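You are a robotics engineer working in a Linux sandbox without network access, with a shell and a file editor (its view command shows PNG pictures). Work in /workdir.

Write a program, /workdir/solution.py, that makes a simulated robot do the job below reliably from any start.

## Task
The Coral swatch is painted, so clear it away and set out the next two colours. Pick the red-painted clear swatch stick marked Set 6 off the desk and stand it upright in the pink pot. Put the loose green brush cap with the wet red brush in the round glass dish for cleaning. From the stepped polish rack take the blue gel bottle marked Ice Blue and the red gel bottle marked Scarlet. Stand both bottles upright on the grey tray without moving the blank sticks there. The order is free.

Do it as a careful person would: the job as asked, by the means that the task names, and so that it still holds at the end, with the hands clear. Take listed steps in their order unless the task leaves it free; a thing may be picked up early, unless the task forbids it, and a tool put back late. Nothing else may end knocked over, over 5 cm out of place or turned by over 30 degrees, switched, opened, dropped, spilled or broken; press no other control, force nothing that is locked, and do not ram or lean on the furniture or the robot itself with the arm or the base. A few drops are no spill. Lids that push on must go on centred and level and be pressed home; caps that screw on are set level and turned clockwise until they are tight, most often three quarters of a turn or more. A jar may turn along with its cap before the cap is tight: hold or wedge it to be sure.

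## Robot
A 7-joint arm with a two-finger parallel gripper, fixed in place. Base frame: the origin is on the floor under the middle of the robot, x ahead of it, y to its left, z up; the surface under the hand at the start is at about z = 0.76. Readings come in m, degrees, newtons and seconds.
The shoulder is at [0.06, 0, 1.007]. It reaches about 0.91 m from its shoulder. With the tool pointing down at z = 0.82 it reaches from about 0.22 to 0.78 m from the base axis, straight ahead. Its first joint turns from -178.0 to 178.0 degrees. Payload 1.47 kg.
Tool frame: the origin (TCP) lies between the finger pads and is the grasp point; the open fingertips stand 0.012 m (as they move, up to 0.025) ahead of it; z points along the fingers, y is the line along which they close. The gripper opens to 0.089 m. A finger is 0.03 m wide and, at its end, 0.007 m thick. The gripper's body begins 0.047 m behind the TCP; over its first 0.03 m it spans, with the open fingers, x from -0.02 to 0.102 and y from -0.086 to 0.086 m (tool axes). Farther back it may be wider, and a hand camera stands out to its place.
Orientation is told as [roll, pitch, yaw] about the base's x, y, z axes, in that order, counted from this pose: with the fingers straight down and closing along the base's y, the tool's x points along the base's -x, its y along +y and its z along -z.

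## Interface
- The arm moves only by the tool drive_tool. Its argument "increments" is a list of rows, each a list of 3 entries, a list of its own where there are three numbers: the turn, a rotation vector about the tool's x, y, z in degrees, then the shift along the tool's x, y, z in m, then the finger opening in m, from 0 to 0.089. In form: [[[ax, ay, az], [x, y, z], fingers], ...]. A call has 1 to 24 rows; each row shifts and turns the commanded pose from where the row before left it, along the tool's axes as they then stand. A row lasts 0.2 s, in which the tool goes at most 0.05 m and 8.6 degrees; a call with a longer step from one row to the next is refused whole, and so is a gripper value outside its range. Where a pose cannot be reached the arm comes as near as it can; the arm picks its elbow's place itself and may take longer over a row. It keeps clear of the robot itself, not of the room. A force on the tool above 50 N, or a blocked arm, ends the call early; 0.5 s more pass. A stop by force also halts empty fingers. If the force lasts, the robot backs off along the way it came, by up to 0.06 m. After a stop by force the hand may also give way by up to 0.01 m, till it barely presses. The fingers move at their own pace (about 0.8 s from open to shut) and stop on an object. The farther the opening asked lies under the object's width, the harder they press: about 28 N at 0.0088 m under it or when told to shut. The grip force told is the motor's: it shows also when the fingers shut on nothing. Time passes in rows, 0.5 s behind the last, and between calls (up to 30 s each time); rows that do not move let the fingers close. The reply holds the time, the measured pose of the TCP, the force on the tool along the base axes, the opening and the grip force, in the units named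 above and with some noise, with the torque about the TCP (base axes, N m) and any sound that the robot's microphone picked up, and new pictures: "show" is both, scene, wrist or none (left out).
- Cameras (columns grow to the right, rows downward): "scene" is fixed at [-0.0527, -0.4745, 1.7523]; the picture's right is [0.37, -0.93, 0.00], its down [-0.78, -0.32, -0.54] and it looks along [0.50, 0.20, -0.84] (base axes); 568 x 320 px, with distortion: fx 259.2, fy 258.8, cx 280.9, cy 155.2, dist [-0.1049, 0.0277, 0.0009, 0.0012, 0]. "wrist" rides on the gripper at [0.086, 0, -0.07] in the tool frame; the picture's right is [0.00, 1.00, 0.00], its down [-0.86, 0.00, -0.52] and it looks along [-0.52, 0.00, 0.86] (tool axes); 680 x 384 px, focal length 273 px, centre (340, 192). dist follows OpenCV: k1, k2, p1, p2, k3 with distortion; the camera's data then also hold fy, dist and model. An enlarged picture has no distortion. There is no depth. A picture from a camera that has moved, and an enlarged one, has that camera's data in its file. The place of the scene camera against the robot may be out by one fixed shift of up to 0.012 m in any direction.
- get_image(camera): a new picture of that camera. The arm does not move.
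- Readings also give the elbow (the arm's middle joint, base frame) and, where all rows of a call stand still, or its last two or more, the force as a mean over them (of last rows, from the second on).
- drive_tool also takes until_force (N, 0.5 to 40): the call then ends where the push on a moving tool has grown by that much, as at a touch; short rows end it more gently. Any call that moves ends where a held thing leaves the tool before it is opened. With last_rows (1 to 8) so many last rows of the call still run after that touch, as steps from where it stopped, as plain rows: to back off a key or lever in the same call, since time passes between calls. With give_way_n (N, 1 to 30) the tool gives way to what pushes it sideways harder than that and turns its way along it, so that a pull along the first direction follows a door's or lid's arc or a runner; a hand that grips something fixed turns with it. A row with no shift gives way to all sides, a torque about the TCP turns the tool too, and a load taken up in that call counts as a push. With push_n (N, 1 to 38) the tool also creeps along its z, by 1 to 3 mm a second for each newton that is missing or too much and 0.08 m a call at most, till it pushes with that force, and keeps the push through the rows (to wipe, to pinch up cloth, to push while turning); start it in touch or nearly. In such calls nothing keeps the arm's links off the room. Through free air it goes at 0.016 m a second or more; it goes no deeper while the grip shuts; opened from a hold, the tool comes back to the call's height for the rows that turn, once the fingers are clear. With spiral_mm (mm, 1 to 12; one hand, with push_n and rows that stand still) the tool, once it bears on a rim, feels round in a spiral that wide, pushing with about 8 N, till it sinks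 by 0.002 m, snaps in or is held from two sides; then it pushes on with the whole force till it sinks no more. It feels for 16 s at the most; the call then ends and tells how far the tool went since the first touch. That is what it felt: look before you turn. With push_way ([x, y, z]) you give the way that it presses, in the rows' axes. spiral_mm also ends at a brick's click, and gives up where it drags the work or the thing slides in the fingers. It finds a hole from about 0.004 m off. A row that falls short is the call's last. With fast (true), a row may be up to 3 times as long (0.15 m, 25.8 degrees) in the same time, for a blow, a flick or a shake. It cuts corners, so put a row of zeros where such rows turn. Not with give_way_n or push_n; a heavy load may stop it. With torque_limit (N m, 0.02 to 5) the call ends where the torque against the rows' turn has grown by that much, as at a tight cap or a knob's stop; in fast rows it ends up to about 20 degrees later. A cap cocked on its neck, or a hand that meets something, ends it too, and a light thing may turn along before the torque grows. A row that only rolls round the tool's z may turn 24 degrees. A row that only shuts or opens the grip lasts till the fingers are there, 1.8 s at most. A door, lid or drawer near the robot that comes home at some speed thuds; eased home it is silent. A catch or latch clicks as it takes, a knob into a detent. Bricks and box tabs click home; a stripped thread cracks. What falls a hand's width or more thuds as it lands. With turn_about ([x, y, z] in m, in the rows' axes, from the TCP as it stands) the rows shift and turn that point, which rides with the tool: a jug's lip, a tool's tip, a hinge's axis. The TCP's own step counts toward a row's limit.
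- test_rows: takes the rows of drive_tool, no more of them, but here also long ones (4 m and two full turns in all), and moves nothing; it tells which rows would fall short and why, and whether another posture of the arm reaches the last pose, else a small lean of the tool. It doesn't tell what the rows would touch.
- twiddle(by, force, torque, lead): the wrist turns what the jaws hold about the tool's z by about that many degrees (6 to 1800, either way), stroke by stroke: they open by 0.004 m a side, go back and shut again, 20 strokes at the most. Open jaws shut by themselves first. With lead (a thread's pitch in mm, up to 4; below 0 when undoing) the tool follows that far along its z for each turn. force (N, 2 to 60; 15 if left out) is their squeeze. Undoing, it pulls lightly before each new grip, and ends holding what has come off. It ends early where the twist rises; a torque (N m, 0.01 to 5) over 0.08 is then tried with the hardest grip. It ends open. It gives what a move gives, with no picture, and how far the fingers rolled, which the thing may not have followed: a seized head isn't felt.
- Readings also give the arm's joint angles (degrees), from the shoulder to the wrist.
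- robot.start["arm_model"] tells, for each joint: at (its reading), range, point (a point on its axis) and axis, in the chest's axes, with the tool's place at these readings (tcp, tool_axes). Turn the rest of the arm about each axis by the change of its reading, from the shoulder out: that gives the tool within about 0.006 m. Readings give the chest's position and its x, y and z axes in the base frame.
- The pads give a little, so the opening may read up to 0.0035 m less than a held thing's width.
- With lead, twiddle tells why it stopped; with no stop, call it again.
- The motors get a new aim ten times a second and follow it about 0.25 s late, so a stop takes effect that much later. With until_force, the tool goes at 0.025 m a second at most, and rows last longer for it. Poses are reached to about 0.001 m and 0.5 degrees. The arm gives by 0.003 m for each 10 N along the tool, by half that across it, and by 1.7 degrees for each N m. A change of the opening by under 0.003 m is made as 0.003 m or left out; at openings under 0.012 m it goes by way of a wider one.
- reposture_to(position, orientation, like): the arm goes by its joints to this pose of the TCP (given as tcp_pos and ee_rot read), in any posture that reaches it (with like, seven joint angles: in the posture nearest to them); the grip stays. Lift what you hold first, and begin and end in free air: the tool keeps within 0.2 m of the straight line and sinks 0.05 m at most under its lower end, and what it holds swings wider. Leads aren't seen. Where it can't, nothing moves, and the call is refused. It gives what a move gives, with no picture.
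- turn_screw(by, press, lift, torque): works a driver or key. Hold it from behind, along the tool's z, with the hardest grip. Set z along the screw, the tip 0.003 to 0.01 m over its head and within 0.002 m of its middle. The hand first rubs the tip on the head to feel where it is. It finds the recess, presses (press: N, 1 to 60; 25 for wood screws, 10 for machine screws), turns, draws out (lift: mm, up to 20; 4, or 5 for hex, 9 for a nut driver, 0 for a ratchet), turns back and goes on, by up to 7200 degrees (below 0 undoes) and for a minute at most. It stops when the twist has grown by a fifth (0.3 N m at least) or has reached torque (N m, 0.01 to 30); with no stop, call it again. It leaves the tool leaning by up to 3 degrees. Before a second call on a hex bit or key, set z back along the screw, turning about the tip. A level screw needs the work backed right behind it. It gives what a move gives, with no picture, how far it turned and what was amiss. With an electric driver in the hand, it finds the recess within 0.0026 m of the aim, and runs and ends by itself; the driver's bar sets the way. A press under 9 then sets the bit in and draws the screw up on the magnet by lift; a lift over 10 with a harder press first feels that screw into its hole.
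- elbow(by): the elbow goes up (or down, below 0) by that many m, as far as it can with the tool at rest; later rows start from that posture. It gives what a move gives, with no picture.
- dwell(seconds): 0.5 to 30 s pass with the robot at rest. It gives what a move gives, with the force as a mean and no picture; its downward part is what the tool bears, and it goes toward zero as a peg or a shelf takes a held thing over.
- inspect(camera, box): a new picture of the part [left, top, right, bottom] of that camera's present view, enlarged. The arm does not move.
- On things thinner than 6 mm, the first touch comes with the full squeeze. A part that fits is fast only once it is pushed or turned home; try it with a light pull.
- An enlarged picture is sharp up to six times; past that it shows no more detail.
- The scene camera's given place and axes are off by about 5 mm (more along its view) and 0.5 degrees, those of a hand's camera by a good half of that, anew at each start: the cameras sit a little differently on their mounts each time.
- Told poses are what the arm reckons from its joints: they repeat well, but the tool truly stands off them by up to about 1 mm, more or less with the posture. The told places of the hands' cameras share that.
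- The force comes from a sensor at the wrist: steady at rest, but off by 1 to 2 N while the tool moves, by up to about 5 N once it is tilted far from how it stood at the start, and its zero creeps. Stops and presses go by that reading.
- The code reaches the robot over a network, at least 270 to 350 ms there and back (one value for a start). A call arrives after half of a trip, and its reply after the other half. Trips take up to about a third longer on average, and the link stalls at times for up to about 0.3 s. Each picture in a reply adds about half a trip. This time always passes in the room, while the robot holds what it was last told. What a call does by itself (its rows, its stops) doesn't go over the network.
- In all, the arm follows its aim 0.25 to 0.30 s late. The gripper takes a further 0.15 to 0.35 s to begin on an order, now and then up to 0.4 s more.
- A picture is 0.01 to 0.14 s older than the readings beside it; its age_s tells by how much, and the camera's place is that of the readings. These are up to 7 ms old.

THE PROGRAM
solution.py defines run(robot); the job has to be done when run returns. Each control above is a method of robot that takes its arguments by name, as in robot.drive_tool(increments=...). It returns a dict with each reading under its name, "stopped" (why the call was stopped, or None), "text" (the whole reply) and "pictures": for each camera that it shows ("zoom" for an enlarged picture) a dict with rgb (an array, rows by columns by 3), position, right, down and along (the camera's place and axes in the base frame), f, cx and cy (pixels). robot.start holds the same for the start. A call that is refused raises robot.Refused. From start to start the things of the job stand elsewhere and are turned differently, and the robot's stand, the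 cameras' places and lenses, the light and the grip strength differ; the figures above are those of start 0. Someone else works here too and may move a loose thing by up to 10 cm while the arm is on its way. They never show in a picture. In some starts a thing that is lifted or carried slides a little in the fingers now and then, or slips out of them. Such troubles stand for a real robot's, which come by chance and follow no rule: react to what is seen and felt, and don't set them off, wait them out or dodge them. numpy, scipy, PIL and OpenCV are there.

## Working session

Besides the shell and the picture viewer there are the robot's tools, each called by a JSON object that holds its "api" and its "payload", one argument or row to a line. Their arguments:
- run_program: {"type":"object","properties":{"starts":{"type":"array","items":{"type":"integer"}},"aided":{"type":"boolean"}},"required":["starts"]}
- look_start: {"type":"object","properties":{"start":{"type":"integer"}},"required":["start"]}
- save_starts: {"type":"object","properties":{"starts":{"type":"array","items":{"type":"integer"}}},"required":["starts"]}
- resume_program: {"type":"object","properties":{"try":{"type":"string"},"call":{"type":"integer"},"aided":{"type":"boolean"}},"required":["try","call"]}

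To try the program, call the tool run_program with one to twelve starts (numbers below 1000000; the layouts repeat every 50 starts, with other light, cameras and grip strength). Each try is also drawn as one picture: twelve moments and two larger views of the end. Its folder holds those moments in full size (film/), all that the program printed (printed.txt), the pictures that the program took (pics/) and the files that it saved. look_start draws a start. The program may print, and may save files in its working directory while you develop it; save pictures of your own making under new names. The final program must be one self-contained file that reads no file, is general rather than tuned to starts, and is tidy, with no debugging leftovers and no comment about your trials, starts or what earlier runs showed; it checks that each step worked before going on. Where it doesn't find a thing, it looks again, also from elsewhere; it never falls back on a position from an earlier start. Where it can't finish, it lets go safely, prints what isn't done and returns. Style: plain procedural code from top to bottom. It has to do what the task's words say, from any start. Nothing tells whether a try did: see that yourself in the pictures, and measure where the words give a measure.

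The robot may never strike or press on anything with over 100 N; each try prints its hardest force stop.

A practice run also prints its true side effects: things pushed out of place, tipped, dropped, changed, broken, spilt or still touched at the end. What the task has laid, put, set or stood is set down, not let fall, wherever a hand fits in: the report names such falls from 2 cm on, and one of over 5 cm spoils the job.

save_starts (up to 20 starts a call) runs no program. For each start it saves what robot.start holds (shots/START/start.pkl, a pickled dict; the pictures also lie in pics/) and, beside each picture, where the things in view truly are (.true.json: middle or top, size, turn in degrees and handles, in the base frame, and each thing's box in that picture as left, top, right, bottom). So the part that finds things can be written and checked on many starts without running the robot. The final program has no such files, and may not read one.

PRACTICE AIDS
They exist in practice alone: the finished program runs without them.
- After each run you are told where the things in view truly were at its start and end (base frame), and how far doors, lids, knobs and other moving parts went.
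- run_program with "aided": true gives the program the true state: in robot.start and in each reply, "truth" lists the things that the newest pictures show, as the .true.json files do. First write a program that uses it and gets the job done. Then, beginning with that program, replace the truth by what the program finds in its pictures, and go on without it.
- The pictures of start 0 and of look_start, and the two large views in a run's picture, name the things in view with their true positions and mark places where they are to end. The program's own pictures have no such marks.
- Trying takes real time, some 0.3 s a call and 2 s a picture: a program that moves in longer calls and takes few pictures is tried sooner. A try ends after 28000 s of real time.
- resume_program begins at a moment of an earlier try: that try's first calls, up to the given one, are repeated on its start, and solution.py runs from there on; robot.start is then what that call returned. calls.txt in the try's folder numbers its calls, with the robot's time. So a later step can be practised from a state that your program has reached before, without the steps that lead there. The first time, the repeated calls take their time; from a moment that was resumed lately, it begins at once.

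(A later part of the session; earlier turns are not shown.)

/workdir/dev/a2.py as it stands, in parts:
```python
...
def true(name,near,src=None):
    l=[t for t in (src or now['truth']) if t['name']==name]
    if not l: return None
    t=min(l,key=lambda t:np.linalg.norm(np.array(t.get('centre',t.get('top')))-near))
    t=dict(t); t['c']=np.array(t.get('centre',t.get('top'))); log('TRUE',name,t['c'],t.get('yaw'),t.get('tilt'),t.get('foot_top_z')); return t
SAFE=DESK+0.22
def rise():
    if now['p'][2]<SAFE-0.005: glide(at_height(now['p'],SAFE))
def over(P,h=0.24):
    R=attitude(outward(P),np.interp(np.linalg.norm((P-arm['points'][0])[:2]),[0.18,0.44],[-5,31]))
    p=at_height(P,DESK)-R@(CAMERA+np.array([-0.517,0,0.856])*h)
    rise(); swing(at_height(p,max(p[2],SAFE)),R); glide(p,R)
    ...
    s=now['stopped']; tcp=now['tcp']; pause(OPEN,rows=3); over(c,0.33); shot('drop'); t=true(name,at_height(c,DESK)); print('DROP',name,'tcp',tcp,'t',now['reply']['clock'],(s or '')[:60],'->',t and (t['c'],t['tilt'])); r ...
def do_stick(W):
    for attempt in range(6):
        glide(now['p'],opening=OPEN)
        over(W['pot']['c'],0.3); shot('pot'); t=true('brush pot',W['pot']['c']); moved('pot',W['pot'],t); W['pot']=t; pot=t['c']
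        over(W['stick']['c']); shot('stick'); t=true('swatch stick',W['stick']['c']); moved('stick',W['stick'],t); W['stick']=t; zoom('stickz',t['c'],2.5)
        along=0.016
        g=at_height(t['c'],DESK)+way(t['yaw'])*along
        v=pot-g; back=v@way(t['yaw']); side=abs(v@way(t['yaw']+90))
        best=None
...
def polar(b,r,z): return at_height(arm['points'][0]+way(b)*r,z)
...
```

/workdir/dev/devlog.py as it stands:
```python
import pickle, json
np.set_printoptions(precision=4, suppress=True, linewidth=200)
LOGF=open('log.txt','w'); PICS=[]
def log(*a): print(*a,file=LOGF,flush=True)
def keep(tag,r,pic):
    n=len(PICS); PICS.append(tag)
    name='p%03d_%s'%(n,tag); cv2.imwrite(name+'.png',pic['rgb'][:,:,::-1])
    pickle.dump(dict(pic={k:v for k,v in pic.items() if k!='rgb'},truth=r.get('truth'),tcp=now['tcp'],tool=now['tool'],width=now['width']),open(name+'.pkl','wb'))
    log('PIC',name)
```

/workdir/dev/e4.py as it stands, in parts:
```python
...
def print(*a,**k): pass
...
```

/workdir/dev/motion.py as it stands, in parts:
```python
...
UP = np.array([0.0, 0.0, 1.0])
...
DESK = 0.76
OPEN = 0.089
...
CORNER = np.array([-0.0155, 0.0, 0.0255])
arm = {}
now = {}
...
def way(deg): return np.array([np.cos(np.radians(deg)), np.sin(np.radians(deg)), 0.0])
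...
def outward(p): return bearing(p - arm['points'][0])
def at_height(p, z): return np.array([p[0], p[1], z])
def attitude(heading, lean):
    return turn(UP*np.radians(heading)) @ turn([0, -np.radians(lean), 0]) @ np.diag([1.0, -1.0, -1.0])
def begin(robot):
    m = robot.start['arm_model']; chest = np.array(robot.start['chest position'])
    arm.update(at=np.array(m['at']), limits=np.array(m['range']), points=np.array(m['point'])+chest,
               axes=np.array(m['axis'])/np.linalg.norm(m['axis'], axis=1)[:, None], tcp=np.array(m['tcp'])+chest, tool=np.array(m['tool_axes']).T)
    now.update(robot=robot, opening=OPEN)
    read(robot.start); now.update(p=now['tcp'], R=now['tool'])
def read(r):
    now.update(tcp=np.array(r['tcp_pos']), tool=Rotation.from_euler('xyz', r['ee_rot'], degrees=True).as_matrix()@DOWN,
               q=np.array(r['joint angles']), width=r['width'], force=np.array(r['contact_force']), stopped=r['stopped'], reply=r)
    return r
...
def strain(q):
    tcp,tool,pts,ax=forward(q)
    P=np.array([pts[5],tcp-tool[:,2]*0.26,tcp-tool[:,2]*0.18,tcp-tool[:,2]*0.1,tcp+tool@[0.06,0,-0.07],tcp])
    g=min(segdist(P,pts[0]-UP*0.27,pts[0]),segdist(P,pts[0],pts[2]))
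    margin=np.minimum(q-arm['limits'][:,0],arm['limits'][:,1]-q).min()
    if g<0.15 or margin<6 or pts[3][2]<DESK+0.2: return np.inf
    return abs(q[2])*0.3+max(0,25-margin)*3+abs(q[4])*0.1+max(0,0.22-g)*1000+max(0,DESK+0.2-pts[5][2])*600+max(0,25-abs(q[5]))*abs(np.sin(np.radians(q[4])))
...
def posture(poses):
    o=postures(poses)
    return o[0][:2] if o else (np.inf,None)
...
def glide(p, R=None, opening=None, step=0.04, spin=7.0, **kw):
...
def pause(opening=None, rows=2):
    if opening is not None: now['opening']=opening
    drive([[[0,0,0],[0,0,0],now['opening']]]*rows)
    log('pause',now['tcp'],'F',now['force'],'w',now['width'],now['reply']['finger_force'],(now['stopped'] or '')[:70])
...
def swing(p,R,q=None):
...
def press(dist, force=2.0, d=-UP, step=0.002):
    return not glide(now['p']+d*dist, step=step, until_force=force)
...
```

```bash
cd /workdir && python - <<'E'
s=open('dev/motion.py').read()
s=s.replace("""    margin=np.minimum(""","""    if np.linalg.norm(pts[2][:2]-MAST)<0.11: return np.inf
    margin=np.minimum(""")
s=s.replace("arm = {}","MAST = np.array([-0.10, 0.165])\narm = {}")
open('dev/motion.py','w').write(s)
a=open('dev/a2.py').read()
head=a[:a.index('def do_stick')]
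open('dev/ahead.py','w').write(head)
E
cat > dev/e5.py <<'E'
def see(name,near,h=0.27):
    over(near,h); r=now['robot'].get_image(camera='wrist'); now['truth']=r['truth']; return true(name,near)
def quick(name,near):
    r=now['robot'].get_image(camera='wrist'); now['truth']=r['truth']; return true(name,near)
def pinch(t,lean,deep,shut):
    g=at_height(t['c'],DESK)+way(t['yaw'])*0.016
    R=attitude(t['yaw']+180,lean); p=g-R@CORNER
    c,q=posture([(at_height(p,0.92),R),(p,R)])
    rise(); swing(at_height(p,0.92),R,q); glide(p+UP*0.005,R,0.024); press(0.012); glide(now['p']-UP*deep); f=now['force'][2]; pause(shut,1); pause()
    w=now['width']; glide(now['p']+UP*0.015,step=0.003)
    return R,f,w
def nailgrip(s,pot):
    a=way(s['yaw'])*np.cos(np.radians(s['tilt']))+UP*np.sin(np.radians(s['tilt']))
    tip=s['c']+a*0.05; R=attitude(s['yaw']+180,0); p=at_height(tip-way(s['yaw'])*0.004,DESK+0.075+0.002+0.0255)
    rise(); swing(at_height(p,0.95),R); glide(p+UP*0.03,R,0.03); glide(p,step=0.01); pause(0.005,1); pause()
    return R,R.T@(s['c']-a*0.05-p),R.T@a,now['width']
def run(robot):
    begin(robot); seen=list(robot.start['truth'])
    for b in (-30,5): swing(polar(b,0.38,1.04),attitude(b,15)); seen+=robot.get_image(camera='wrist')['truth']
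    s=true('swatch stick',np.array([0.3,-0.25,0.76]),seen); pot=true('brush pot',UP,seen)['c']
    home=np.array([0.38,-0.26,DESK])
    P=[(45,0.002,0.005),(30,0.002,0.005),(45,0.0035,0.005),(30,0.0035,0.005),(45,0.002,0.0),(30,0.0035,0.0),(55,0.002,0.005),(45,0.002,0.008),(30,0.002,0.008),(38,0.003,0.007),(20,0.0035,0.005),(45,0.005,0.005)]
    for lean,deep,shut in P:
        R,f,w=pinch(s,lean,deep,shut); msg='lean %d deep %.4f shut %.3f flip %d F %.1f w %.4f'%(lean,deep,shut,s['tilt']>90,f,w)
        n=0; ok=now['width']>0.008 and glide(at_height(now['p'],0.9))
        for i in range(6):
            if not ok: break
            ok=swing(at_height(home+way(i*180)*0.03,0.93),attitude(outward(home)+(60,-60,0)[i%3],(35,-30)[i%2])) and now['width']>0.008; n+=ok
        msg+=' swings %d'%n
        if ok:
            k=outward(pot); phi=5; R2=attitude(k,max(lean,35)-90+phi); phi+=max(lean,35)-lean
            foot_tool=CORNER+R.T@way(s['yaw']+180)*0.066
            foot=at_height(pot,DESK+0.0055)-way(k)*(0.0223-0.066*np.sin(np.radians(phi))); p2=foot-R2@foot_tool; p1=p2+way(k)*0.005
            rise(); ok=swing(at_height(p1,SAFE),R2) and glide(p1+UP*0.03,R2,step=0.02) and glide(p1+UP*0.002,step=0.005) and glide(p2+UP*0.002,step=0.002) and now['width']>0.008
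        if ok:
            press(0.008,0.8,step=0.001); msg+=' over %.1f'%((now['tcp'][2]-p2[2])*1000)
            pause(0.015,1); pause(); glide(now['p']-R2[:,2]*0.06,step=0.01); rise()
            pause(OPEN); s=see('swatch stick',pot,0.3); p_=true('brush pot',pot)['c']; msg+=' phi %d -> lean %d yaw %d pot %s'%(phi,90-s['tilt'],(s['yaw']-k)%360,((p_-pot)*1000).round()); pot=p_
            R,ft,a,w=nailgrip(s,pot); msg+=' nail %.4f'%w
            glide(now['p']+UP*0.09,step=0.02); msg+=' %.4f'%now['width']
            if now['width']<0.008: print(msg); continue
            R3=attitude(outward(home)+90,s['tilt']-22); p3=at_height(home,DESK+0.002)-R3@ft-way(outward(home)+90)*-0.04
            rise(); swing(at_height(p3,0.95),R3); glide(p3+UP*0.01,R3); pause(0.03); rise()
        print(msg)
        pause(OPEN); s=see('swatch stick',home,0.33)
        if s is None or s['c'][2]>0.765: print('lost',s); return
E
cat dev/motion.py dev/devlog.py dev/ahead.py dev/e5.py > solution.py; python - <<'E'
s=open('/workdir/solution.py').read()
if 'def polar' not in s: open('/workdir/solution.py','a').write("\ndef polar(b,r,z): return at_height(arm['points'][0]+way(b)*r,z)\n")
E
```

```text
(no output)
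```

{"api": "run_program", "payload": {
  "starts": [60,51],
  "aided": true
}}

```text
start 60: the program ran to its end; ended at 452 s after 264 calls; force stops 0; side effects: none; picture: runs/013_start60/film.png
truly, at the start (base frame, m): swatch stick middle [0.364, -0.278, 0.762], turned -86.0 degrees; brush pot middle [0.406, 0.204, 0.798], turned 160.0 degrees; swatch tray top [0.58, -0.595, 0.763], turned -90.0 degrees; gel polish bottle middle [0.908, 0.138, 0.817], turned -106.0 degrees; brush cap middle [0.566, -0.336, 0.768], turned 16.0 degrees; glass dish middle [0.315, -0.556, 0.775], turned 14.0 degrees; gel polish bottle middle [0.541, -0.232, 0.78], turned 44.0 degrees; marker cap middle [0.517, -0.112, 0.766], turned 17.0 degrees; marker pen middle [0.501, -0.061, 0.766], turned 17.0 degrees; gel polish box lid middle [0.614, -0.058, 0.779], turned to -0.0 degrees (shut 0.0, open 150.0); gel polish box middle [0.616, -0.057, 0.769], turned -72.0 degrees
truly, at the end (base frame, m): brush pot middle [0.407, 0.205, 0.798], turned 162.0 degrees; swatch tray top [0.58, -0.595, 0.763], turned -90.0 degrees; gel polish bottle middle [0.908, 0.138, 0.817], turned -106.0 degrees; brush cap middle [0.566, -0.336, 0.768], turned 16.0 degrees; glass dish middle [0.315, -0.556, 0.775], turned 14.0 degrees; gel polish bottle middle [0.541, -0.232, 0.78], turned 44.0 degrees; marker cap middle [0.517, -0.112, 0.766], turned 17.0 degrees; marker pen middle [0.501, -0.061, 0.766], turned 17.0 degrees; gel polish box lid middle [0.614, -0.058, 0.779], turned to -0.0 degrees (shut 0.0, open 150.0); brush cap middle [0.646, -0.421, 0.794], turned -89.0 degrees; gel polish box middle [0.616, -0.057, 0.769], turned -72.0 degrees; business card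 middle [0.667, -0.346, 0.76], turned -120.0 degrees; base coat bottle middle [0.646, -0.421, 0.78], turned -89.0 degrees; brush cap middle [0.673, -0.42, 0.794], turned 3.0 degrees; top coat bottle middle [0.673, -0.42, 0.78], turned 3.0 degrees; swatch stick middle [0.718, -0.143, 0.772], turned 19.0 degrees
truly, parts that move: gel polish box lid turns from 0 (shut) to 150 (open) degrees: -0 at the start, -0 to -0 on the way, -0 at the end; ten second key slides from 0 (shut) to 2 (open) mm: -0 at the start, -0 to -0 on the way, -0 at the end; low heat key slides from 0 (shut) to 2 (open) mm: -0 at the start, -0 to -0 on the way, -0 at the end; thirty second key slides from 0 (shut) to 2 (open) mm: -0 at the start, -0 to -0 on the way, -0 at the end; sixty second key slides from 0 (shut) to 2 (open) mm: -0 at the start, -0 to -0 on the way, -0 at the end
ed
glide instead
refused [ -12.   48.  -67.   95. -128.  -95.  175.] [-40. -19.   3. 159.  -5.   5.   7.] it found no way there; nothing moved
refused [ -12.   48.  -67.   95. -128.  -95.  175.] [-39. -12.   0. 116.   0.  76.   0.] it found no way there; nothing moved
refused [ -12.   48.  -67.   95. -128.  -95.  175.] [-40. -19.   3. 159.  -5.   5.   7.] it found no way there; nothing moved
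glide instead
refused [  68.   16. -118.  133. -133.  -25.  134.] [-28.   2.  -1. 122. -23.  78. -41.] it found no way there; nothing moved
refused [  68.   16. -118.  133. -133.  -25.  134.] [-39. -12.   0. 116.   0.  76.   0.] it found no way there; nothing moved
refused [  68.   16. -118.  133. -133.  -25.  134.] [-28.   2.  -1. 122. -23.  78. -41.] it found no way there; nothing moved
glide instead
refused [  12.   49.  -68.   90. -164.  -79.  104.] [-30.  -8.   7. 138. -45.  50. 105.] it found no way there; nothing moved
refused [  12.   49.  -68.   90. -164.  -79.  104.] [-39. -12.   0. 116.   0.  76.   0.] it found no way there; nothing moved
refused [  12.   49.  -68.   90. -164.  -79.  104.] [-30.  -8.   7. 138. -45.  50. 105.] it found no way there; nothing moved
glide instead
refused [  24.  102. -124.  117.  -98.  -95.  175.] [-42.  12.   0. 108.  -1.  90.  -2.] it found no way there; nothing moved
refused [  24.  102. -124.  117.  -98.  -95.  175.] [-39. -12.   0. 116.   0.  76.   0.] it found no way there; nothing moved
refused [  24.  102. -124.  117.  -98.  -95.  175.] [-42.  12.   0. 108.  -1.  90.  -2.] it found no way there; nothing moved
glide instead
refused [ -35.   42.  -12.   74. -175.  -95.  173.] [31. 14.  0. 97.  0. 99.  0.] it found no way there; nothing moved
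refused [ -35.   42.  -12.   74. -175.  -95.  173.] [ -6. -12.   0. 116.   0.  76.   0.] it found no way there; nothing moved
refused [ -35.   42.  -12.   74. -175.  -95.  173.] [31. 14.  0. 97.  0. 99.  0.] it found no way there; nothing moved
glide instead
lean 55 deep 0.0020 shut 0.005 flip 1 F 4.5 w 0.0105 swings 6 over -5.9 phi 5 -> lean -89 yaw 166 pot [0. 0. 0.] nail 0.0044 0.0044
glide instead
lean 45 deep 0.0020 shut 0.008 flip 1 F 0.5 w 0.0088 swings 6 over -6.8 phi 5 -> lean -89 yaw 166 pot [1. 1. 0.] nail 0.0040 0.0040
glide instead
lean 30 deep 0.0020 shut 0.008 flip 1 F 0.5 w 0.0080 swings 0
lost {'name': 'swatch stick', 'centre': [0.718, -0.143, 0.772], 'size': [0.1, 0.01, 0.003], 'yaw': 19.0, 'tilt': 0, 'foot_top_z': [0.77, 0.774], 'c': array([ 0.718, -0.143,  0.772])}

start 51: the program ran to its end; ended at 160 s after 90 calls; force stops 0; side effects: none; picture: runs/013_start51/film.png
truly, at the start (base frame, m): swatch stick middle [0.25, -0.305, 0.762], turned -113.0 degrees; brush pot middle [0.312, 0.091, 0.798], turned -99.0 degrees; gel polish bottle middle [0.84, 0.179, 0.785], turned -121.0 degrees; swatch tray top [0.58, -0.595, 0.763], turned -90.0 degrees; gel polish bottle middle [0.908, 0.138, 0.817], turned -106.0 degrees; brush cap middle [0.566, -0.336, 0.768], turned 16.0 degrees; glass dish middle [0.338, -0.572, 0.775], turned -35.0 degrees; gel polish bottle middle [0.511, -0.25, 0.78], turned -3.0 degrees
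truly, at the end (base frame, m): brush pot middle [0.315, 0.091, 0.798], turned -98.0 degrees; gel polish bottle middle [0.84, 0.179, 0.785], turned -121.0 degrees; swatch tray top [0.58, -0.595, 0.763], turned -90.0 degrees; gel polish bottle middle [0.908, 0.138, 0.817], turned -106.0 degrees; brush cap middle [0.566, -0.336, 0.768], turned 16.0 degrees; glass dish middle [0.338, -0.572, 0.775], turned -35.0 degrees; gel polish bottle middle [0.511, -0.25, 0.78], turned -3.0 degrees; marker cap middle [0.517, -0.112, 0.766], turned 17.0 degrees; marker pen middle [0.501, -0.061, 0.766], turned 17.0 degrees; gel polish box lid middle [0.614, -0.058, 0.779], turned to -0.0 degrees (shut 0.0, open 150.0); brush cap middle [0.646, -0.421, 0.794], turned -89.0 degrees; gel polish box middle [0.616, -0.057, 0.769], turned -72.0 degrees; business card middle [0.667, -0.346, 0.76], turned -120.0 degrees; base coat bottle middle [0.646, -0.421, 0.78], turned -89.0 degrees; brush cap middle [0.673, -0.42, 0.794], turned 3.0 degrees; top coat bottle middle [0.673, -0.42, 0.78], turned 3.0 degrees
truly, parts that move: gel polish box lid turns from 0 (shut) to 150 (open) degrees: -0 at the start, -0 to -0 on the way, -0 at the end; ten second key slides from 0 (shut) to 2 (open) mm: -0 at the start, -0 to -0 on the way, -0 at the end; low heat key slides from 0 (shut) to 2 (open) mm: -0 at the start, -0 to -0 on the way, -0 at the end; thirty second key slides from 0 (shut) to 2 (open) mm: -0 at the start, -0 to -0 on the way, -0 at the end; nail tip case lid turns from 0 (shut) to 115 (open) degrees: -0 at the start, -0 to -0 on the way, -0 at the end
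lean 45 deep 0.0020 shut 0.005 flip 0 F 5.8 w 0.0100 swings 3
lean 30 deep 0.0020 shut 0.005 flip 1 F 5.2 w 0.0104 swings 6 over 2.3 phi 10 -> lean -13 yaw 188 pot [3. 0. 0.] nail 0.0052 0.0052
glide instead
lean 45 deep 0.0035 shut 0.005 flip 1 F 0.2 w 0.0044 swings 0
lost None
```

```bash
cd /workdir && grep -v refused runs/013_start60/printed.txt | cut -c1-200; echo; grep -n "TRUE swatch" runs/013_start60/log.txt | head -8;  echo; sed -n 1,200p runs/013_start51/log.txt | grep -v "^pause" | cut -c1-175 | sed -n 4,48p
```

```text
lean 45 deep 0.0020 shut 0.005 flip 0 F 5.5 w 0.0101 swings 0
lean 30 deep 0.0020 shut 0.005 flip 0 F 5.6 w 0.0097 swings 6
lean 45 deep 0.0035 shut 0.005 flip 0 F 8.8 w 0.0101 swings 0
lean 30 deep 0.0035 shut 0.005 flip 0 F 6.6 w 0.0097 swings 0
lean 45 deep 0.0020 shut 0.000 flip 1 F 5.8 w 0.0105 swings 5
lean 30 deep 0.0035 shut 0.000 flip 1 F 9.1 w 0.0105 swings 2
glide instead
glide instead
glide instead
glide instead
glide instead
glide instead
glide instead
glide instead
lean 55 deep 0.0020 shut 0.005 flip 1 F 4.5 w 0.0105 swings 6 over -5.9 phi 5 -> lean -89 yaw 166 pot [0. 0. 0.] nail 0.0044 0.0044
glide instead
lean 45 deep 0.0020 shut 0.008 flip 1 F 0.5 w 0.0088 swings 6 over -6.8 phi 5 -> lean -89 yaw 166 pot [1. 1. 0.] nail 0.0040 0.0040
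glide instead
lean 30 deep 0.0020 shut 0.008 flip 1 F 0.5 w 0.0080 swings 0
lost {'name': 'swatch stick', 'centre': [0.718, -0.143, 0.772], 'size': [0.1, 0.01, 0.003], 'yaw': 19.0, 'tilt': 0, 'foot_top_z': [0.77, 0.774], 'c': array([ 0.718, -0.143,  0.772])}

5:TRUE swatch stick [ 0.364 -0.278  0.762] -86.0 0 [0.76, 0.763]
23:TRUE swatch stick [ 0.419 -0.244  0.762] -158.0 0 [0.76, 0.763]
52:TRUE swatch stick [0.409 0.085 0.762] -104.0 0 [0.76, 0.763]
69:TRUE swatch stick [ 0.418 -0.292  0.762] -161.0 0 [0.76, 0.763]
86:TRUE swatch stick [ 0.425 -0.216  0.761] -169.0 179 [0.758, 0.764]
113:TRUE swatch stick [ 0.36  -0.207  0.761] 96.0 179 [0.758, 0.764]
134:TRUE swatch stick [ 0.388 -0.336  0.761] 139.0 179 [0.758, 0.764]
172:TRUE swatch stick [0.335 0.1   0.761] -163.0 179 [0.758, 0.764]

TRUE brush pot [0.312 0.091 0.798] -99.0 0 [0.76, 0.835]
swing [ 0.241  -0.3262  0.92  ] [-113.   16.   39.  114.   18.   90. -145.] -> [-108.   16.   34.  113.   19.   90. -146.] t 14.0 0.0888 None
glide [ 0.241  -0.3262  0.794 ] err [-0.5 -0.6  1.1] 0.4 q [-106.   30.   32.  118.   13.   72. -148.] F [-0.1  0.  -0.2] w 0.0236 0.0 t 16.8 
glide [ 0.241  -0.3262  0.782 ] err [ 0.3  0.3 -6.2] 0.3 q [-106.   31.   31.  118.   13.   71. -148.] F [ 0.  -0.1  0.5] w 0.0236 0.0 t 18.8 stopped in row 5: the force on th
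glide [ 0.2407 -0.3265  0.7862] err [-0.2  0.1 -1.9] 0.2 q [-105.   31.   31.  118.   13.   71. -148.] F [-1.8  0.6  5.8] w 0.024 0.8 t 19.8 
glide [ 0.2407 -0.3265  0.8012] err [-0.2 -0.1 -0.3] 0.2 q [-106.   29.   32.  118.   13.   73. -147.] F [ 0.  -0.2  0.1] w 0.01 17.6 t 25.0 
glide [ 0.2407 -0.3265  0.9   ] err [-0.3 -0.1 -0.6] 0.3 q [-108.   17.   33.  115.   18.   87. -146.] F [ 0.1 -0.1  0.2] w 0.01 18.4 t 26.5 
swing [ 0.41 -0.26  0.93] [ -46.  -10.   -3.  140.   47.   47. -102.] -> [ -45.  -10.   -4.  141.   47.   46. -102.] t 29.6 0.01 None
swing [ 0.35 -0.26  0.93] [-56.   3.   2. 120.  21.  80.  37.] -> [-54.   4.   0. 120.  21.  80.  37.] t 34.7 0.01 None
swing [ 0.41 -0.26  0.93] [-40. -19.   3. 159.  -5.   5.   7.] -> [-38. -19.   1. 159.  -8.   5.  10.] t 38.4 0.01 None
swing [ 0.35 -0.26  0.93] [-28.   2.  -1. 122. -23.  78. -41.] -> [-32.  -1.  -3. 128.  -7.  61. -36.] t 42.0 0.0044 the held thing left the tool; the commanded pose is now th
glide [ 0.3822 -0.2513  0.98  ] err [0.5 0.  0.8] 0.1 q [-31.  -6.  -3. 120.  -7.  74. -37.] F [ 0.1  0.1 -0.4] w 0.0888 0.0 t 47.0 
swing [ 0.3631 -0.2463  0.9877] [-16. -38. -23. 154. -25.  36.  19.] -> [-16. -38. -23. 154. -25.  36.  18.] t 49.3 0.0888 None
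glide [ 0.3631 -0.2463  0.9877] err [-0.3  0.1  0.1] 0.3 q [-16. -37. -23. 154. -24.  36.  18.] F [ 0.   0.  -0.1] w 0.0888 0.1 t 51.5 
TRUE swatch stick [ 0.32  -0.301  0.761] -163.0 179 [0.758, 0.764]
swing [ 0.3053 -0.3055  0.92  ] [ -61.  -14.   -4.  144.   38.   52. -106.] -> [ -60.  -14.   -5.  144.   37.   52. -106.] t 55.6 0.0888 None
glide [ 0.3053 -0.3055  0.7948] err [-0.2 -0.5  0.3] 0.2 q [ -56.    5.   -6.  146.   57.   37. -127.] F [0.1 0.  0. ] w 0.024 0.1 t 59.0 
glide [ 0.3053 -0.3055  0.7828] err [ 0.1 -0.3 -5.9] 0.2 q [ -56.    6.   -6.  146.   58.   36. -129.] F [ 0.3 -0.1  0.4] w 0.024 0.1 t 60.9 stopped in row 5: the force on the
glide [ 0.3052 -0.3052  0.7867] err [ 0.  0. -2.] 0.0 q [ -56.    6.   -6.  146.   58.   36. -129.] F [-0.6  1.4  5.2] w 0.024 0.0 t 62.0 
glide [ 0.3052 -0.3052  0.8017] err [0.3 0.1 0.1] 0.1 q [ -56.    4.   -6.  147.   55.   37. -126.] F [ 0.1 -0.2  0. ] w 0.0104 21.0 t 67.5 
glide [ 0.3052 -0.3052  0.9   ] err [-0.2 -0.4 -0.5] 0.1 q [ -57.  -12.   -8.  145.   39.   49. -108.] F [ 0.  -0.3  0.1] w 0.0104 21.0 t 69.0 
swing [ 0.41 -0.26  0.93] [ -46.  -10.   -3.  140.   47.   47. -102.] -> [ -48.  -10.   -2.  140.   47.   47. -102.] t 71.2 0.0104 None
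swing [ 0.35 -0.26  0.93] [-56.   3.   2. 120.  21.  80.  37.] -> [-57.   4.   3. 120.  21.  80.  37.] t 77.0 0.0104 None
swing [ 0.41 -0.26  0.93] [-40. -19.   3. 159.  -5.   5.   7.] -> [-40. -20.   3. 159.  -6.   5.   8.] t 80.7 0.0104 None
swing [ 0.35 -0.26  0.93] [-28.   2.  -1. 122. -23.  78. -41.] -> [-28.   2.  -1. 122. -23.  78. -41.] t 84.5 0.0104 None
swing [ 0.41 -0.26  0.93] [-30.  -8.   7. 138. -45.  50. 106.] -> [-33.  -8.  10. 138. -45.  50. 105.] t 89.6 0.0104 None
swing [ 0.35 -0.26  0.93] [-42.  12.   0. 108.  -1.  90.  -2.] -> [-39.  12.  -3. 108.  -1.  90.  -2.] t 94.1 0.0104 None
glide [ 0.3495 -0.2598  0.98  ] err [-0.8 -0.1 -0.6] 0.0 q [-38.   9.  -3. 102.  -1.  98.  -2.] F [ 0.2 -0.2 -0.1] w 0.0104 20.8 t 96.5 
swing [0.3235 0.0951 0.98  ] [ 20.   6.   0. 113.   0. 111.   0.] -> [ 16.   6.   4. 113.  -0. 111.   0.] t 99.0 0.0104 None
glide [0.3235 0.0951 0.865 ] err [ 0.3  0.4 -0.5] 0.2 q [ 16.  15.   4. 121.  -1.  94.   1.] F [ 0.2 -0.1 -0.2] w 0.0104 20.7 t 102.1 
glide [0.3235 0.0951 0.837 ] err [ 0.2  0.9 -0.6] 0.3 q [ 20.  18.   0. 122.  -0.  90.   0.] F [-0.2 -0.2  0.9] w 0.0104 20.7 t 104.2 
glide [0.3188 0.0934 0.837 ] err [-0.6  0.6 -0.6] 0.3 q [ 19.  18.   0. 123.  -0.  89.   0.] F [ 0.3 -0.2  0.1] w 0.0104 20.9 t 105.8 
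glide [0.3188 0.0934 0.829 ] err [-0.6  0.5 -8.3] 0.2 q [ 19.  18.   0. 123.  -0.  89.   0.] F [-0.1 -0.1  0. ] w 0.0104 20.6 t 107.1 stopped in row 3: the force on the tool c
glide [0.3626 0.1085 0.8759] err [0.7 0.1 0.2] 0.1 q [ 19.  21.   1. 111.  -0.  98.   0.] F [ 0.2 -0.1 -0.2] w 0.0148 0.0 t 112.6 
glide [0.3626 0.1085 0.98  ] err [ 0.7  0.1 -0.7] 0.3 q [ 19.  13.   1. 103.  -0. 114.   0.] F [ 0.2  0.1 -0.3] w 0.0148 0.1 t 114.1 
swing [0.3546 0.1064 0.98  ] [ 20. -38.   0. 150.   0.  61.   0.] -> [ 19. -38.   1. 150.   1.  61.  -1.] t 118.5 0.0888 None
glide [0.3546 0.1064 0.954 ] err [0.6 0.2 0.4] 0.1 q [ 19. -37.   1. 154.   1.  56.  -0.] F [ 0.   0.  -0.1] w 0.0888 0.0 t 120.8 
TRUE swatch stick [0.293 0.082 0.813] -152.0 103 [0.764, 0.862]
TRUE brush pot [0.315 0.091 0.798] -98.0 0 [0.76, 0.835]
glide [0.3546 0.1064 0.98  ] err [ 0.4 -0.  -0.7] 0.3 q [ 19. -38.   1. 150.   1.  61.  -1.] F [ 0.  -0.2 -0.2] w 0.0888 0.0 t 122.6 
swing [0.3065 0.0892 0.95  ] [ 20. -43.  -0. 155.  -0.  67.  -8.] -> [ 21. -43.  -0. 155.  -1.  67.  -8.] t 123.9 0.0888 None
glide [0.3065 0.0892 0.8925] err [ 0.1 -0.6 -0.1] 0.3 q [ 20. -38.  -1. 163.  -0.  55.  -8.] F [ 0.2 -0.2  0.1] w 0.0296 0.0 t 126.8 
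glide [0.3065 0.0892 0.8625] err [ 0.6 -0.5  0.5] 0.3 q [ 20. -34.  -1. 166.  -0.  48.  -8.] F [ 0.4 -0.2  0. ] w 0.0296 0.1 t 128.5 
glide [0.3065 0.0892 0.9525] err [ 0.6 -0.4 -0.1] 0.4 q [ 20. -43.  -0. 155.   0.  68.  -8.] F [ 0.1  0.  -0.2] w 0.0052 0.1 t 133.4 
glide [0.3065 0.0892 0.98  ] err [ 0.6 -0.2 -0.5] 0.4 q [ 20. -44.  -0. 151.   0.  73.  -8.] F [0.1 0.1 0.1] w 0.0052 0.1 t 134.7 
```

```bash
cd /workdir && grep -v "^pause" runs/013_start60/log.txt | sed -n 6,75p | cut -c1-185 | awk '/^swing/ || /TRUE/ || /left the/ || (/^glide/ && / 0\.9 +\]/)'; ls dev; grep -n "" runs/005_start0/printed.txt | head -30 | cut -c1-200
```

```text
glide [ 0.3655 -0.3009  0.9   ] err [ 0.2 -0.4 -0.7] 0.1 q [ -88.   33.   39.   96.    6.   94. -143.] F [0.6 0.3 0.5] w 0.0101 17.7 t 28.1 
swing [ 0.41 -0.26  0.93] [ -46.  -10.   -3.  140.   47.   47. -102.] -> [ -45.   -9.   -5.  140.   46.   48. -104.] t 30.6 0.0053 the held thing left the tool; the commanded pose is no
swing [ 0.3632 -0.2463  0.9877] [-16. -38. -23. 154. -25.  36.  19.] -> [-16. -37. -23. 154. -25.  35.  18.] t 38.5 0.0888 None
TRUE swatch stick [ 0.419 -0.244  0.762] -158.0 0 [0.76, 0.763]
swing [ 0.4048 -0.2497  0.92  ] [-45. -11.  -2. 142.  41.  45. -97.] -> [-41. -11.  -6. 142.  40.  45. -97.] t 44.6 0.0888 None
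glide [ 0.4043 -0.2501  0.9   ] err [ 0.6 -0.2  0.1] 0.3 q [-39.  -9.  -8. 143.  42.  42. -99.] F [-0.3  0.2  0.5] w 0.0097 18.7 t 58.3 
swing [ 0.41 -0.26  0.93] [ -46.  -10.   -3.  140.   47.   47. -102.] -> [ -44.  -10.   -5.  140.   46.   46. -102.] t 59.6 0.0097 None
swing [ 0.35 -0.26  0.93] [-56.   3.   2. 120.  21.  80.  37.] -> [-54.   4.  -0. 120.  21.  80.  37.] t 64.7 0.0097 None
swing [ 0.41 -0.26  0.93] [-40. -19.   3. 159.  -5.   5.   7.] -> [-37. -19.  -0. 159.  -8.   5.  10.] t 68.4 0.0097 None
swing [ 0.35 -0.26  0.93] [-28.   2.  -1. 122. -23.  78. -41.] -> [-28.   2.  -1. 122. -23.  78. -41.] t 72.2 0.0092 None
swing [ 0.41 -0.26  0.93] [-30.  -8.   7. 138. -45.  50. 105.] -> [-32.  -8.   8. 138. -45.  50. 106.] t 77.4 0.0092 None
swing [ 0.35 -0.26  0.93] [-42.  12.   0. 108.  -1.  90.  -2.] -> [-38.  12.  -3. 108.  -0.  90.  -2.] t 81.8 0.0092 None
swing [0.4165 0.2102 0.98  ] [ 31.  33.   0.  74.   0. 123.   0.] -> [ 17.  29.   1.  79.   0. 118.  -0.] t 86.5 0.0048 the held thing left the tool; the commanded pose is now the measu
swing [ 0.3632 -0.2463  0.9877] [-16. -38. -23. 154. -25.  36.  19.] -> [-16. -37. -23. 154. -24.  36.  18.] t 93.0 0.0884 None
TRUE swatch stick [0.409 0.085 0.762] -104.0 0 [0.76, 0.763]
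swing [0.4034 0.0626 0.92  ] [  -4.  -20.  -10.  153.   51.   59. -121.] -> [  -3.  -20.  -10.  153.   51.   58. -121.] t 99.5 0.0884 None
glide [0.4036 0.0618 0.9   ] err [ 0.1 -0.4 -0.4] 0.3 q [  -2.  -17.  -12.  154.   53.   56. -125.] F [-0.4  0.   0.1] w 0.0101 18.1 t 112.9 
swing [ 0.41 -0.26  0.93] [ -46.  -10.   -3.  140.   47.   47. -102.] -> [ -43.  -10.   -5.  141.   47.   47. -103.] t 115.1 0.0013 the held thing left the tool; the commanded pose is n
swing [ 0.3632 -0.2463  0.9877] [-16. -38. -23. 154. -25.  36.  19.] -> [-16. -37. -23. 154. -24.  36.  18.] t 123.1 0.0888 None
TRUE swatch stick [ 0.418 -0.292  0.762] -161.0 0 [0.76, 0.763]
swing [ 0.4035 -0.297   0.92  ] [-49.  -5.  -3. 136.  40.  46. -98.] -> [-45.  -5.  -6. 136.  40.  46. -98.] t 129.2 0.0888 None
glide [ 0.4038 -0.2975  0.9   ] err [ 1.  -0.5  0.6] 0.3 q [ -44.   -3.   -7.  137.   43.   43. -101.] F [-0.1  0.2  0.2] w 0.0097 17.7 t 142.6 
swing [ 0.41 -0.26  0.93] [ -46.  -10.   -3.  140.   47.   47. -102.] -> [ -42.   -8.   -7.  139.   45.   46. -102.] t 144.1 0.0044 the held thing left the tool; the commanded pose is n
swing [ 0.3632 -0.2463  0.9877] [-16. -38. -23. 154. -25.  36.  19.] -> [-16. -38. -22. 154. -24.  36.  18.] t 152.3 0.0888 None
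TRUE swatch stick [ 0.425 -0.216  0.761] -169.0 179 [0.758, 0.764]
swing [ 0.4024 -0.2204  0.92  ] [ -41.  -19.   -5.  154.   68.   38. -110.] -> [ -39.  -19.   -6.  154.   68.   37. -110.] t 158.8 0.0888 None
glide [ 0.4022 -0.2216  0.9   ] err [ 0.2 -1.5  0.1] 0.0 q [ -36.  -16.   -9.  154.   72.   35. -115.] F [-0.7  0.   0.5] w 0.0105 25.2 t 170.9 
swing [ 0.41 -0.26  0.93] [ -46.  -10.   -3.  140.   47.   47. -102.] -> [ -40.  -10.   -9.  140.   46.   46. -101.] t 172.5 0.0105 None
swing [ 0.35 -0.26  0.93] [-56.   3.   2. 120.  21.  80.  37.] -> [-53.   3.  -1. 120.  21.  80.  37.] t 177.5 0.0105 None
swing [ 0.41 -0.26  0.93] [-40. -19.   3. 159.  -5.   5.   7.] -> [-39. -19.   2. 159.  -6.   5.   8.] t 181.2 0.0105 None
swing [ 0.35 -0.26  0.93] [-28.   2.  -1. 122. -23.  78. -41.] -> [-29.   2.   0. 122. -23.  78. -41.] t 184.9 0.0105 None
swing [ 0.41 -0.26  0.93] [-30.  -8.   7. 138. -45.  50. 105.] -> [-33.  -8.  10. 138. -45.  50. 105.] t 190.1 0.0105 None
swing [ 0.35 -0.26  0.93] [-42.  12.   0. 108.  -1.  90.  -2.] -> [-38. -10.  -3. 137.  -6.  48.  40.] t 193.7 0.0 the held thing left the tool; the commanded pose is now the measured o
swing [ 0.3632 -0.2463  0.9877] [-16. -38. -23. 154. -25.  36.  19.] -> [-17. -37. -22. 154. -25.  36.  18.] t 200.0 0.0884 None
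TRUE swatch stick [ 0.36  -0.207  0.761] 96.0 179 [0.758, 0.764]
swing [ 0.3584 -0.1918  0.92  ] [-26. -28.   5. 157. -37.  43.  89.] -> [-27. -28.   6. 158. -37.  42.  89.] t 205.3 0.0884 None
a.png
a1.py
a2.py
ahead.py
b.png
devlog.py
e1.py
e2.py
e3.py
e4.py
e5.py
kin.py
lib0.py
lib1.py
m_scene.png
m_wrist.png
mont.py
motion.py
r1.py
sheet.py
t1.py
tab.py
1:posture [ 0.42 -0.52  0.91] [-55.3226  34.8164   0.0168  77.889   -0.0154  67.2906  -0.3072]
2:   -> [ 0.4199 -0.5198  0.9094] [-54.7  34.8  -0.8  78.1   0.4  67.1  -0.7] None 3.3
3:go [ 0.42 -0.52  0.83] err [-0.3  0.2 -0.5] 0.22 q [-54.4  39.8  -1.2  83.    0.8  57.4  -0.8] F [0.1, 0.2, -0.1] w 0.0241 t 5.0
4:go [ 0.42  -0.52   0.795] err [-0.3  0.6 -0.7] 0.0 q [-54.3  42.6  -1.3  84.4   1.   53.   -0.9] F [0.3, 0.2, 0.0] w 0.0241 t 6.8
5:still [ 0.42   -0.5196  0.7943] [0.0, 0.0, 125.1] [0.5, 0.2, 0.2] [-0.03, 0.07, 0.0] 0.0241 0.1 None 8.9
6:touch [ 0.4202 -0.5208  0.7857] [0.0, 0.0, 125.1] [0.1, 0.6, 0.6] 0.0241 stopped in row 7: the force on the tool changed by as much as was asked; the commanded pose now lies on the row's line, as fa
7:clock: 11.1
8:tcp_pos: [0.4202, -0.5208, 0.7857]
9:ee_rot: [0.0, 0.0, 125.1]
10:contact_force: [0.1, 0.6, 0.6]
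11:torque: [-0.05, 0.04, 0.0]
12:width: 0.0241
13:finger_force: 0.1
14:joint angles: [-54.3, 43.6, -1.3, 84.6, 1.1, 51.9, -1.0]
15:elbow: [0.1991, -0.1962, 1.1829]
16:joints allow a turn about the tool's z of: [200.0, -200.0]
17:chest position: [-0.0, 0.0001, 1.0069]
18:chest axes: [[1.0, 0.0, 0.0], [0.0, 1.0, 0.0], [0.0, 0.0, 1.0]]
19:stopped in row 7: the force on the tool changed by as much as was asked; the commanded pose now lies on the row's line, as far along as the tool got
20:still [ 0.4199 -0.5197  0.7857] [0.0, 0.0, 125.1] [0.0, 0.2, 0.2] [-0.03, 0.01, 0.0] 0.0241 0.0 None 12.5
21:still [ 0.42   -0.5197  0.7857] [0.0, 0.0, 125.1] [0.1, 0.3, 0.2] [-0.05, 0.02, 0.0] 0.0241 0.1 None 13.9
22:lean 0 model 0.785
23:scenez0 [280, 160, 393, 224] {'position': array([-0.0527, -0.4745,  1.7523]), 'right': array([ 0.3746, -0.9272,  0.    ]), 'down': array([-0.7799, -0.3151, -0.5408]), 'along': array([ 0.5014,  0.20
24:wz0 [228, 195, 454, 323] {'position': array([ 0.4699, -0.5892,  0.8564]), 'right': array([-0.8192, -0.5734,  0.0028]), 'down': array([-0.4899,  0.7025,  0.5161]), 'along': array([-0.298 ,  0.4215, 
25:go [ 0.42 -0.52  0.83] err [0.  0.  0.3] 0.45 q [-53.6  30.8  -1.8 103.5   1.4  30.5  -0.9] F [0.5, 0.2, 0.0] w 0.0241 t 17.1
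26:go [ 0.42  -0.52   0.798] err [ 0.     -0.5     0.7304] 0.22 q [-54.   34.3  -1.4 103.7   2.   27.2  -1.7] F [-0.1, 0.1, -0.2] w 0.0241 t 18.3
27:still [ 0.4201 -0.5197  0.7977] [-0.1, 14.9, 125.0] [0.4, 0.3, 0.0] [-0.05, 0.06, -0.02] 0.0241 0.0 None 19.7
28:touch [ 0.4202 -0.5196  0.7887] [-0.1, 14.9, 125.0] [0.1, 0.2, 0.3] 0.0241 stopped in row 7: the force on the tool changed by as much as was asked; the commanded pose now lies on the row's line, as
29:still [ 0.4202 -0.5196  0.7888] [-0.1, 14.9, 125.0] [0.1, 0.3, 0.2] [-0.03, 0.03, 0.0] 0.0241 0.0 None 23.3
30:still [ 0.4202 -0.5197  0.7888] [-0.2, 14.9, 125.0] [0.1, 0.1, 0.0] [-0.01, 0.02, 0.0] 0.0241 0.1 None 24.8
```

```bash
cd /workdir
cat >> dev/ahead.py <<'E'
def polar(b,r,z): return at_height(arm['points'][0]+way(b)*r,z)
def radius(p): return float(np.linalg.norm((p-arm['points'][0])[:2]))
E
cat > dev/e6.py <<'E'
def see(name,near,h=0.27):
    over(near,h); r=now['robot'].get_image(camera='wrist'); now['truth']=r['truth']; return true(name,near)
def pinch(t,lean,deep,shut):
    g=at_height(t['c'],DESK)+way(t['yaw'])*0.016
    R=attitude(t['yaw']+180,lean); p=g-R@CORNER
    c,q=posture([(at_height(p,0.92),R),(p,R)])
    rise(); swing(at_height(p,0.92),R,q); glide(p+UP*0.005,R,0.024); press(0.012); glide(now['p']-UP*deep); f=now['force'][2]; pause(shut,1); pause()
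    w=now['width']; glide(now['p']+UP*0.015,step=0.003)
    return R,f,w
def axis(s): return way(s['yaw'])*abs(np.cos(np.radians(s['tilt'])))+UP*np.sin(np.radians(s['tilt']))
def nailgrip(s,pot):
    a=axis(s)
    tip=s['c']+a*0.05; R=attitude(s['yaw']+180,0); p=at_height(tip-way(s['yaw'])*0.004,DESK+0.075+0.002+0.0255)
    rise(); swing(at_height(p,0.95),R); glide(p+UP*0.03,R,0.03); glide(p,step=0.01); pause(0.005,1); pause()
    return R,R.T@(s['c']-a*0.05-p),R.T@a,now['width']
def held(): return not now['stopped'] and now['width']>0.008
def carry(p,heading,lean,h0,step,spin):
    z=DESK+0.18; a,b=now['p'],p
    glide(at_height(a,z),step=0.02)
    ba,bb=outward(a),outward(b); ra,rb=max(radius(a),0.33),max(radius(b),0.33)
    if held(): glide(polar(ba,ra,z),attitude(h0,0),step=step,spin=spin)
    rel=(h0-ba+180)%360-180
    if rel*now['q'][6]>0 and abs(rel)>120: rel-=360*np.sign(rel)
    rel2=(heading-bb+180)%360-180
    for s in (1/3,2/3,1):
        if held(): glide(polar(ba+(bb-ba)*s,ra+(rb-ra)*s,z),attitude(ba+(bb-ba)*s+rel+(rel2-rel)*s,0),step=step,spin=spin)
    if held(): glide(at_height(b,z),attitude(heading,lean),step=step,spin=spin)
    return held()
def run(robot):
    begin(robot); seen=list(robot.start['truth'])
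    for b in (-30,5): swing(polar(b,0.38,1.04),attitude(b,15)); seen+=robot.get_image(camera='wrist')['truth']
    s=true('swatch stick',np.array([0.3,-0.25,0.76]),seen); pot=true('brush pot',UP,seen)['c']
    home=np.array([0.38,-0.26,DESK])
    P=[(45,0.002,0.005,0.008,2),(30,0.002,0.005,0.008,2),(45,0.0035,0.005,0.008,2),(30,0.0035,0.005,0.008,2),(45,0.002,0.005,0.02,5),(38,0.003,0.005,0.02,5),(45,0.002,0.0,0.008,2),(45,0.002,0.008,0.008,2)]
    for lean,deep,shut,step,spin in P:
        R,f,w=pinch(s,lean,deep,shut); msg='lean %d deep %.4f shut %.3f spin %d flip %d F %.1f w %.4f'%(lean,deep,shut,spin,s['tilt']>90,f,w)
        n=0; ok=held(); h=s['yaw']+180; t0=now['reply']['clock']
        for i in range(4):
            if not ok: break
            P2=polar(outward(home)+(25,-10)[i%2],0.38,0.9); h2=outward(P2)+(0,100,0,-100)[i]
            ok=carry(P2,h2,(-35,35)[i%2],h,step,spin); h=h2; n+=ok
        msg+=' carries %d in %d s w %.4f'%(n,now['reply']['clock']-t0,now['width'])
        if ok:
            k=outward(pot); phi=5; R2=attitude(k,max(lean,35)-90+phi); l2=max(lean,35)-90+phi; phi+=max(lean,35)-lean
            foot_tool=CORNER+R.T@way(s['yaw']+180)*0.066
            foot=at_height(pot,DESK+0.0045)-way(k)*(0.0223-0.066*np.sin(np.radians(phi))); p2=foot-R2@foot_tool; p1=p2+way(k)*0.005
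            ok=carry(p1,k,l2,h,step,spin) and glide(p1+UP*0.03,R2,step=0.01) and glide(p1+UP*0.003,step=0.005) and glide(p2+UP*0.003,step=0.002) and held()
        if ok:
            press(0.008,0.8,step=0.001); msg+=' over %.1f'%((now['tcp'][2]-p2[2])*1000)
            pause(0.015,1); pause(); glide(now['p']-R2[:,2]*0.06,step=0.01); rise()
            pause(OPEN); s=see('swatch stick',pot,0.3); p_=true('brush pot',pot)['c']; msg+=' phi %d -> lean %d yaw %d pot %s'%(phi,90-s['tilt'],(s['yaw']-k)%360,((p_-pot)*1000).round()); pot=p_
            R,ft,a,w=nailgrip(s,pot); msg+=' nail %.4f'%w
            glide(now['p']+UP*0.09,step=0.02); msg+=' %.4f'%now['width']
            if now['width']<0.008: print(msg); return
            l3=min(s['tilt'],180-s['tilt'])-15; h3=outward(home)+90
            R3=attitude(h3,l3); p3=at_height(home,DESK+0.002)-R3@ft+way(h3)*0.04
            carry(p3,h3,l3,s['yaw']+180,0.02,5); glide(p3+UP*0.006,R3,step=0.02); pause(0.03); rise()
        print(msg)
        pause(OPEN); s=see('swatch stick',home,0.33)
        if s is None or s['c'][2]>0.765: print('lost',s); return
E
sed -i 's/    if not ok and not s: print(.glide instead.); return glide(p,R)/    if not ok and not s: raise Stopped("no way")/' dev/motion.py
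cat dev/motion.py dev/devlog.py dev/ahead.py dev/e6.py > solution.py
```

```text
(no output)
```

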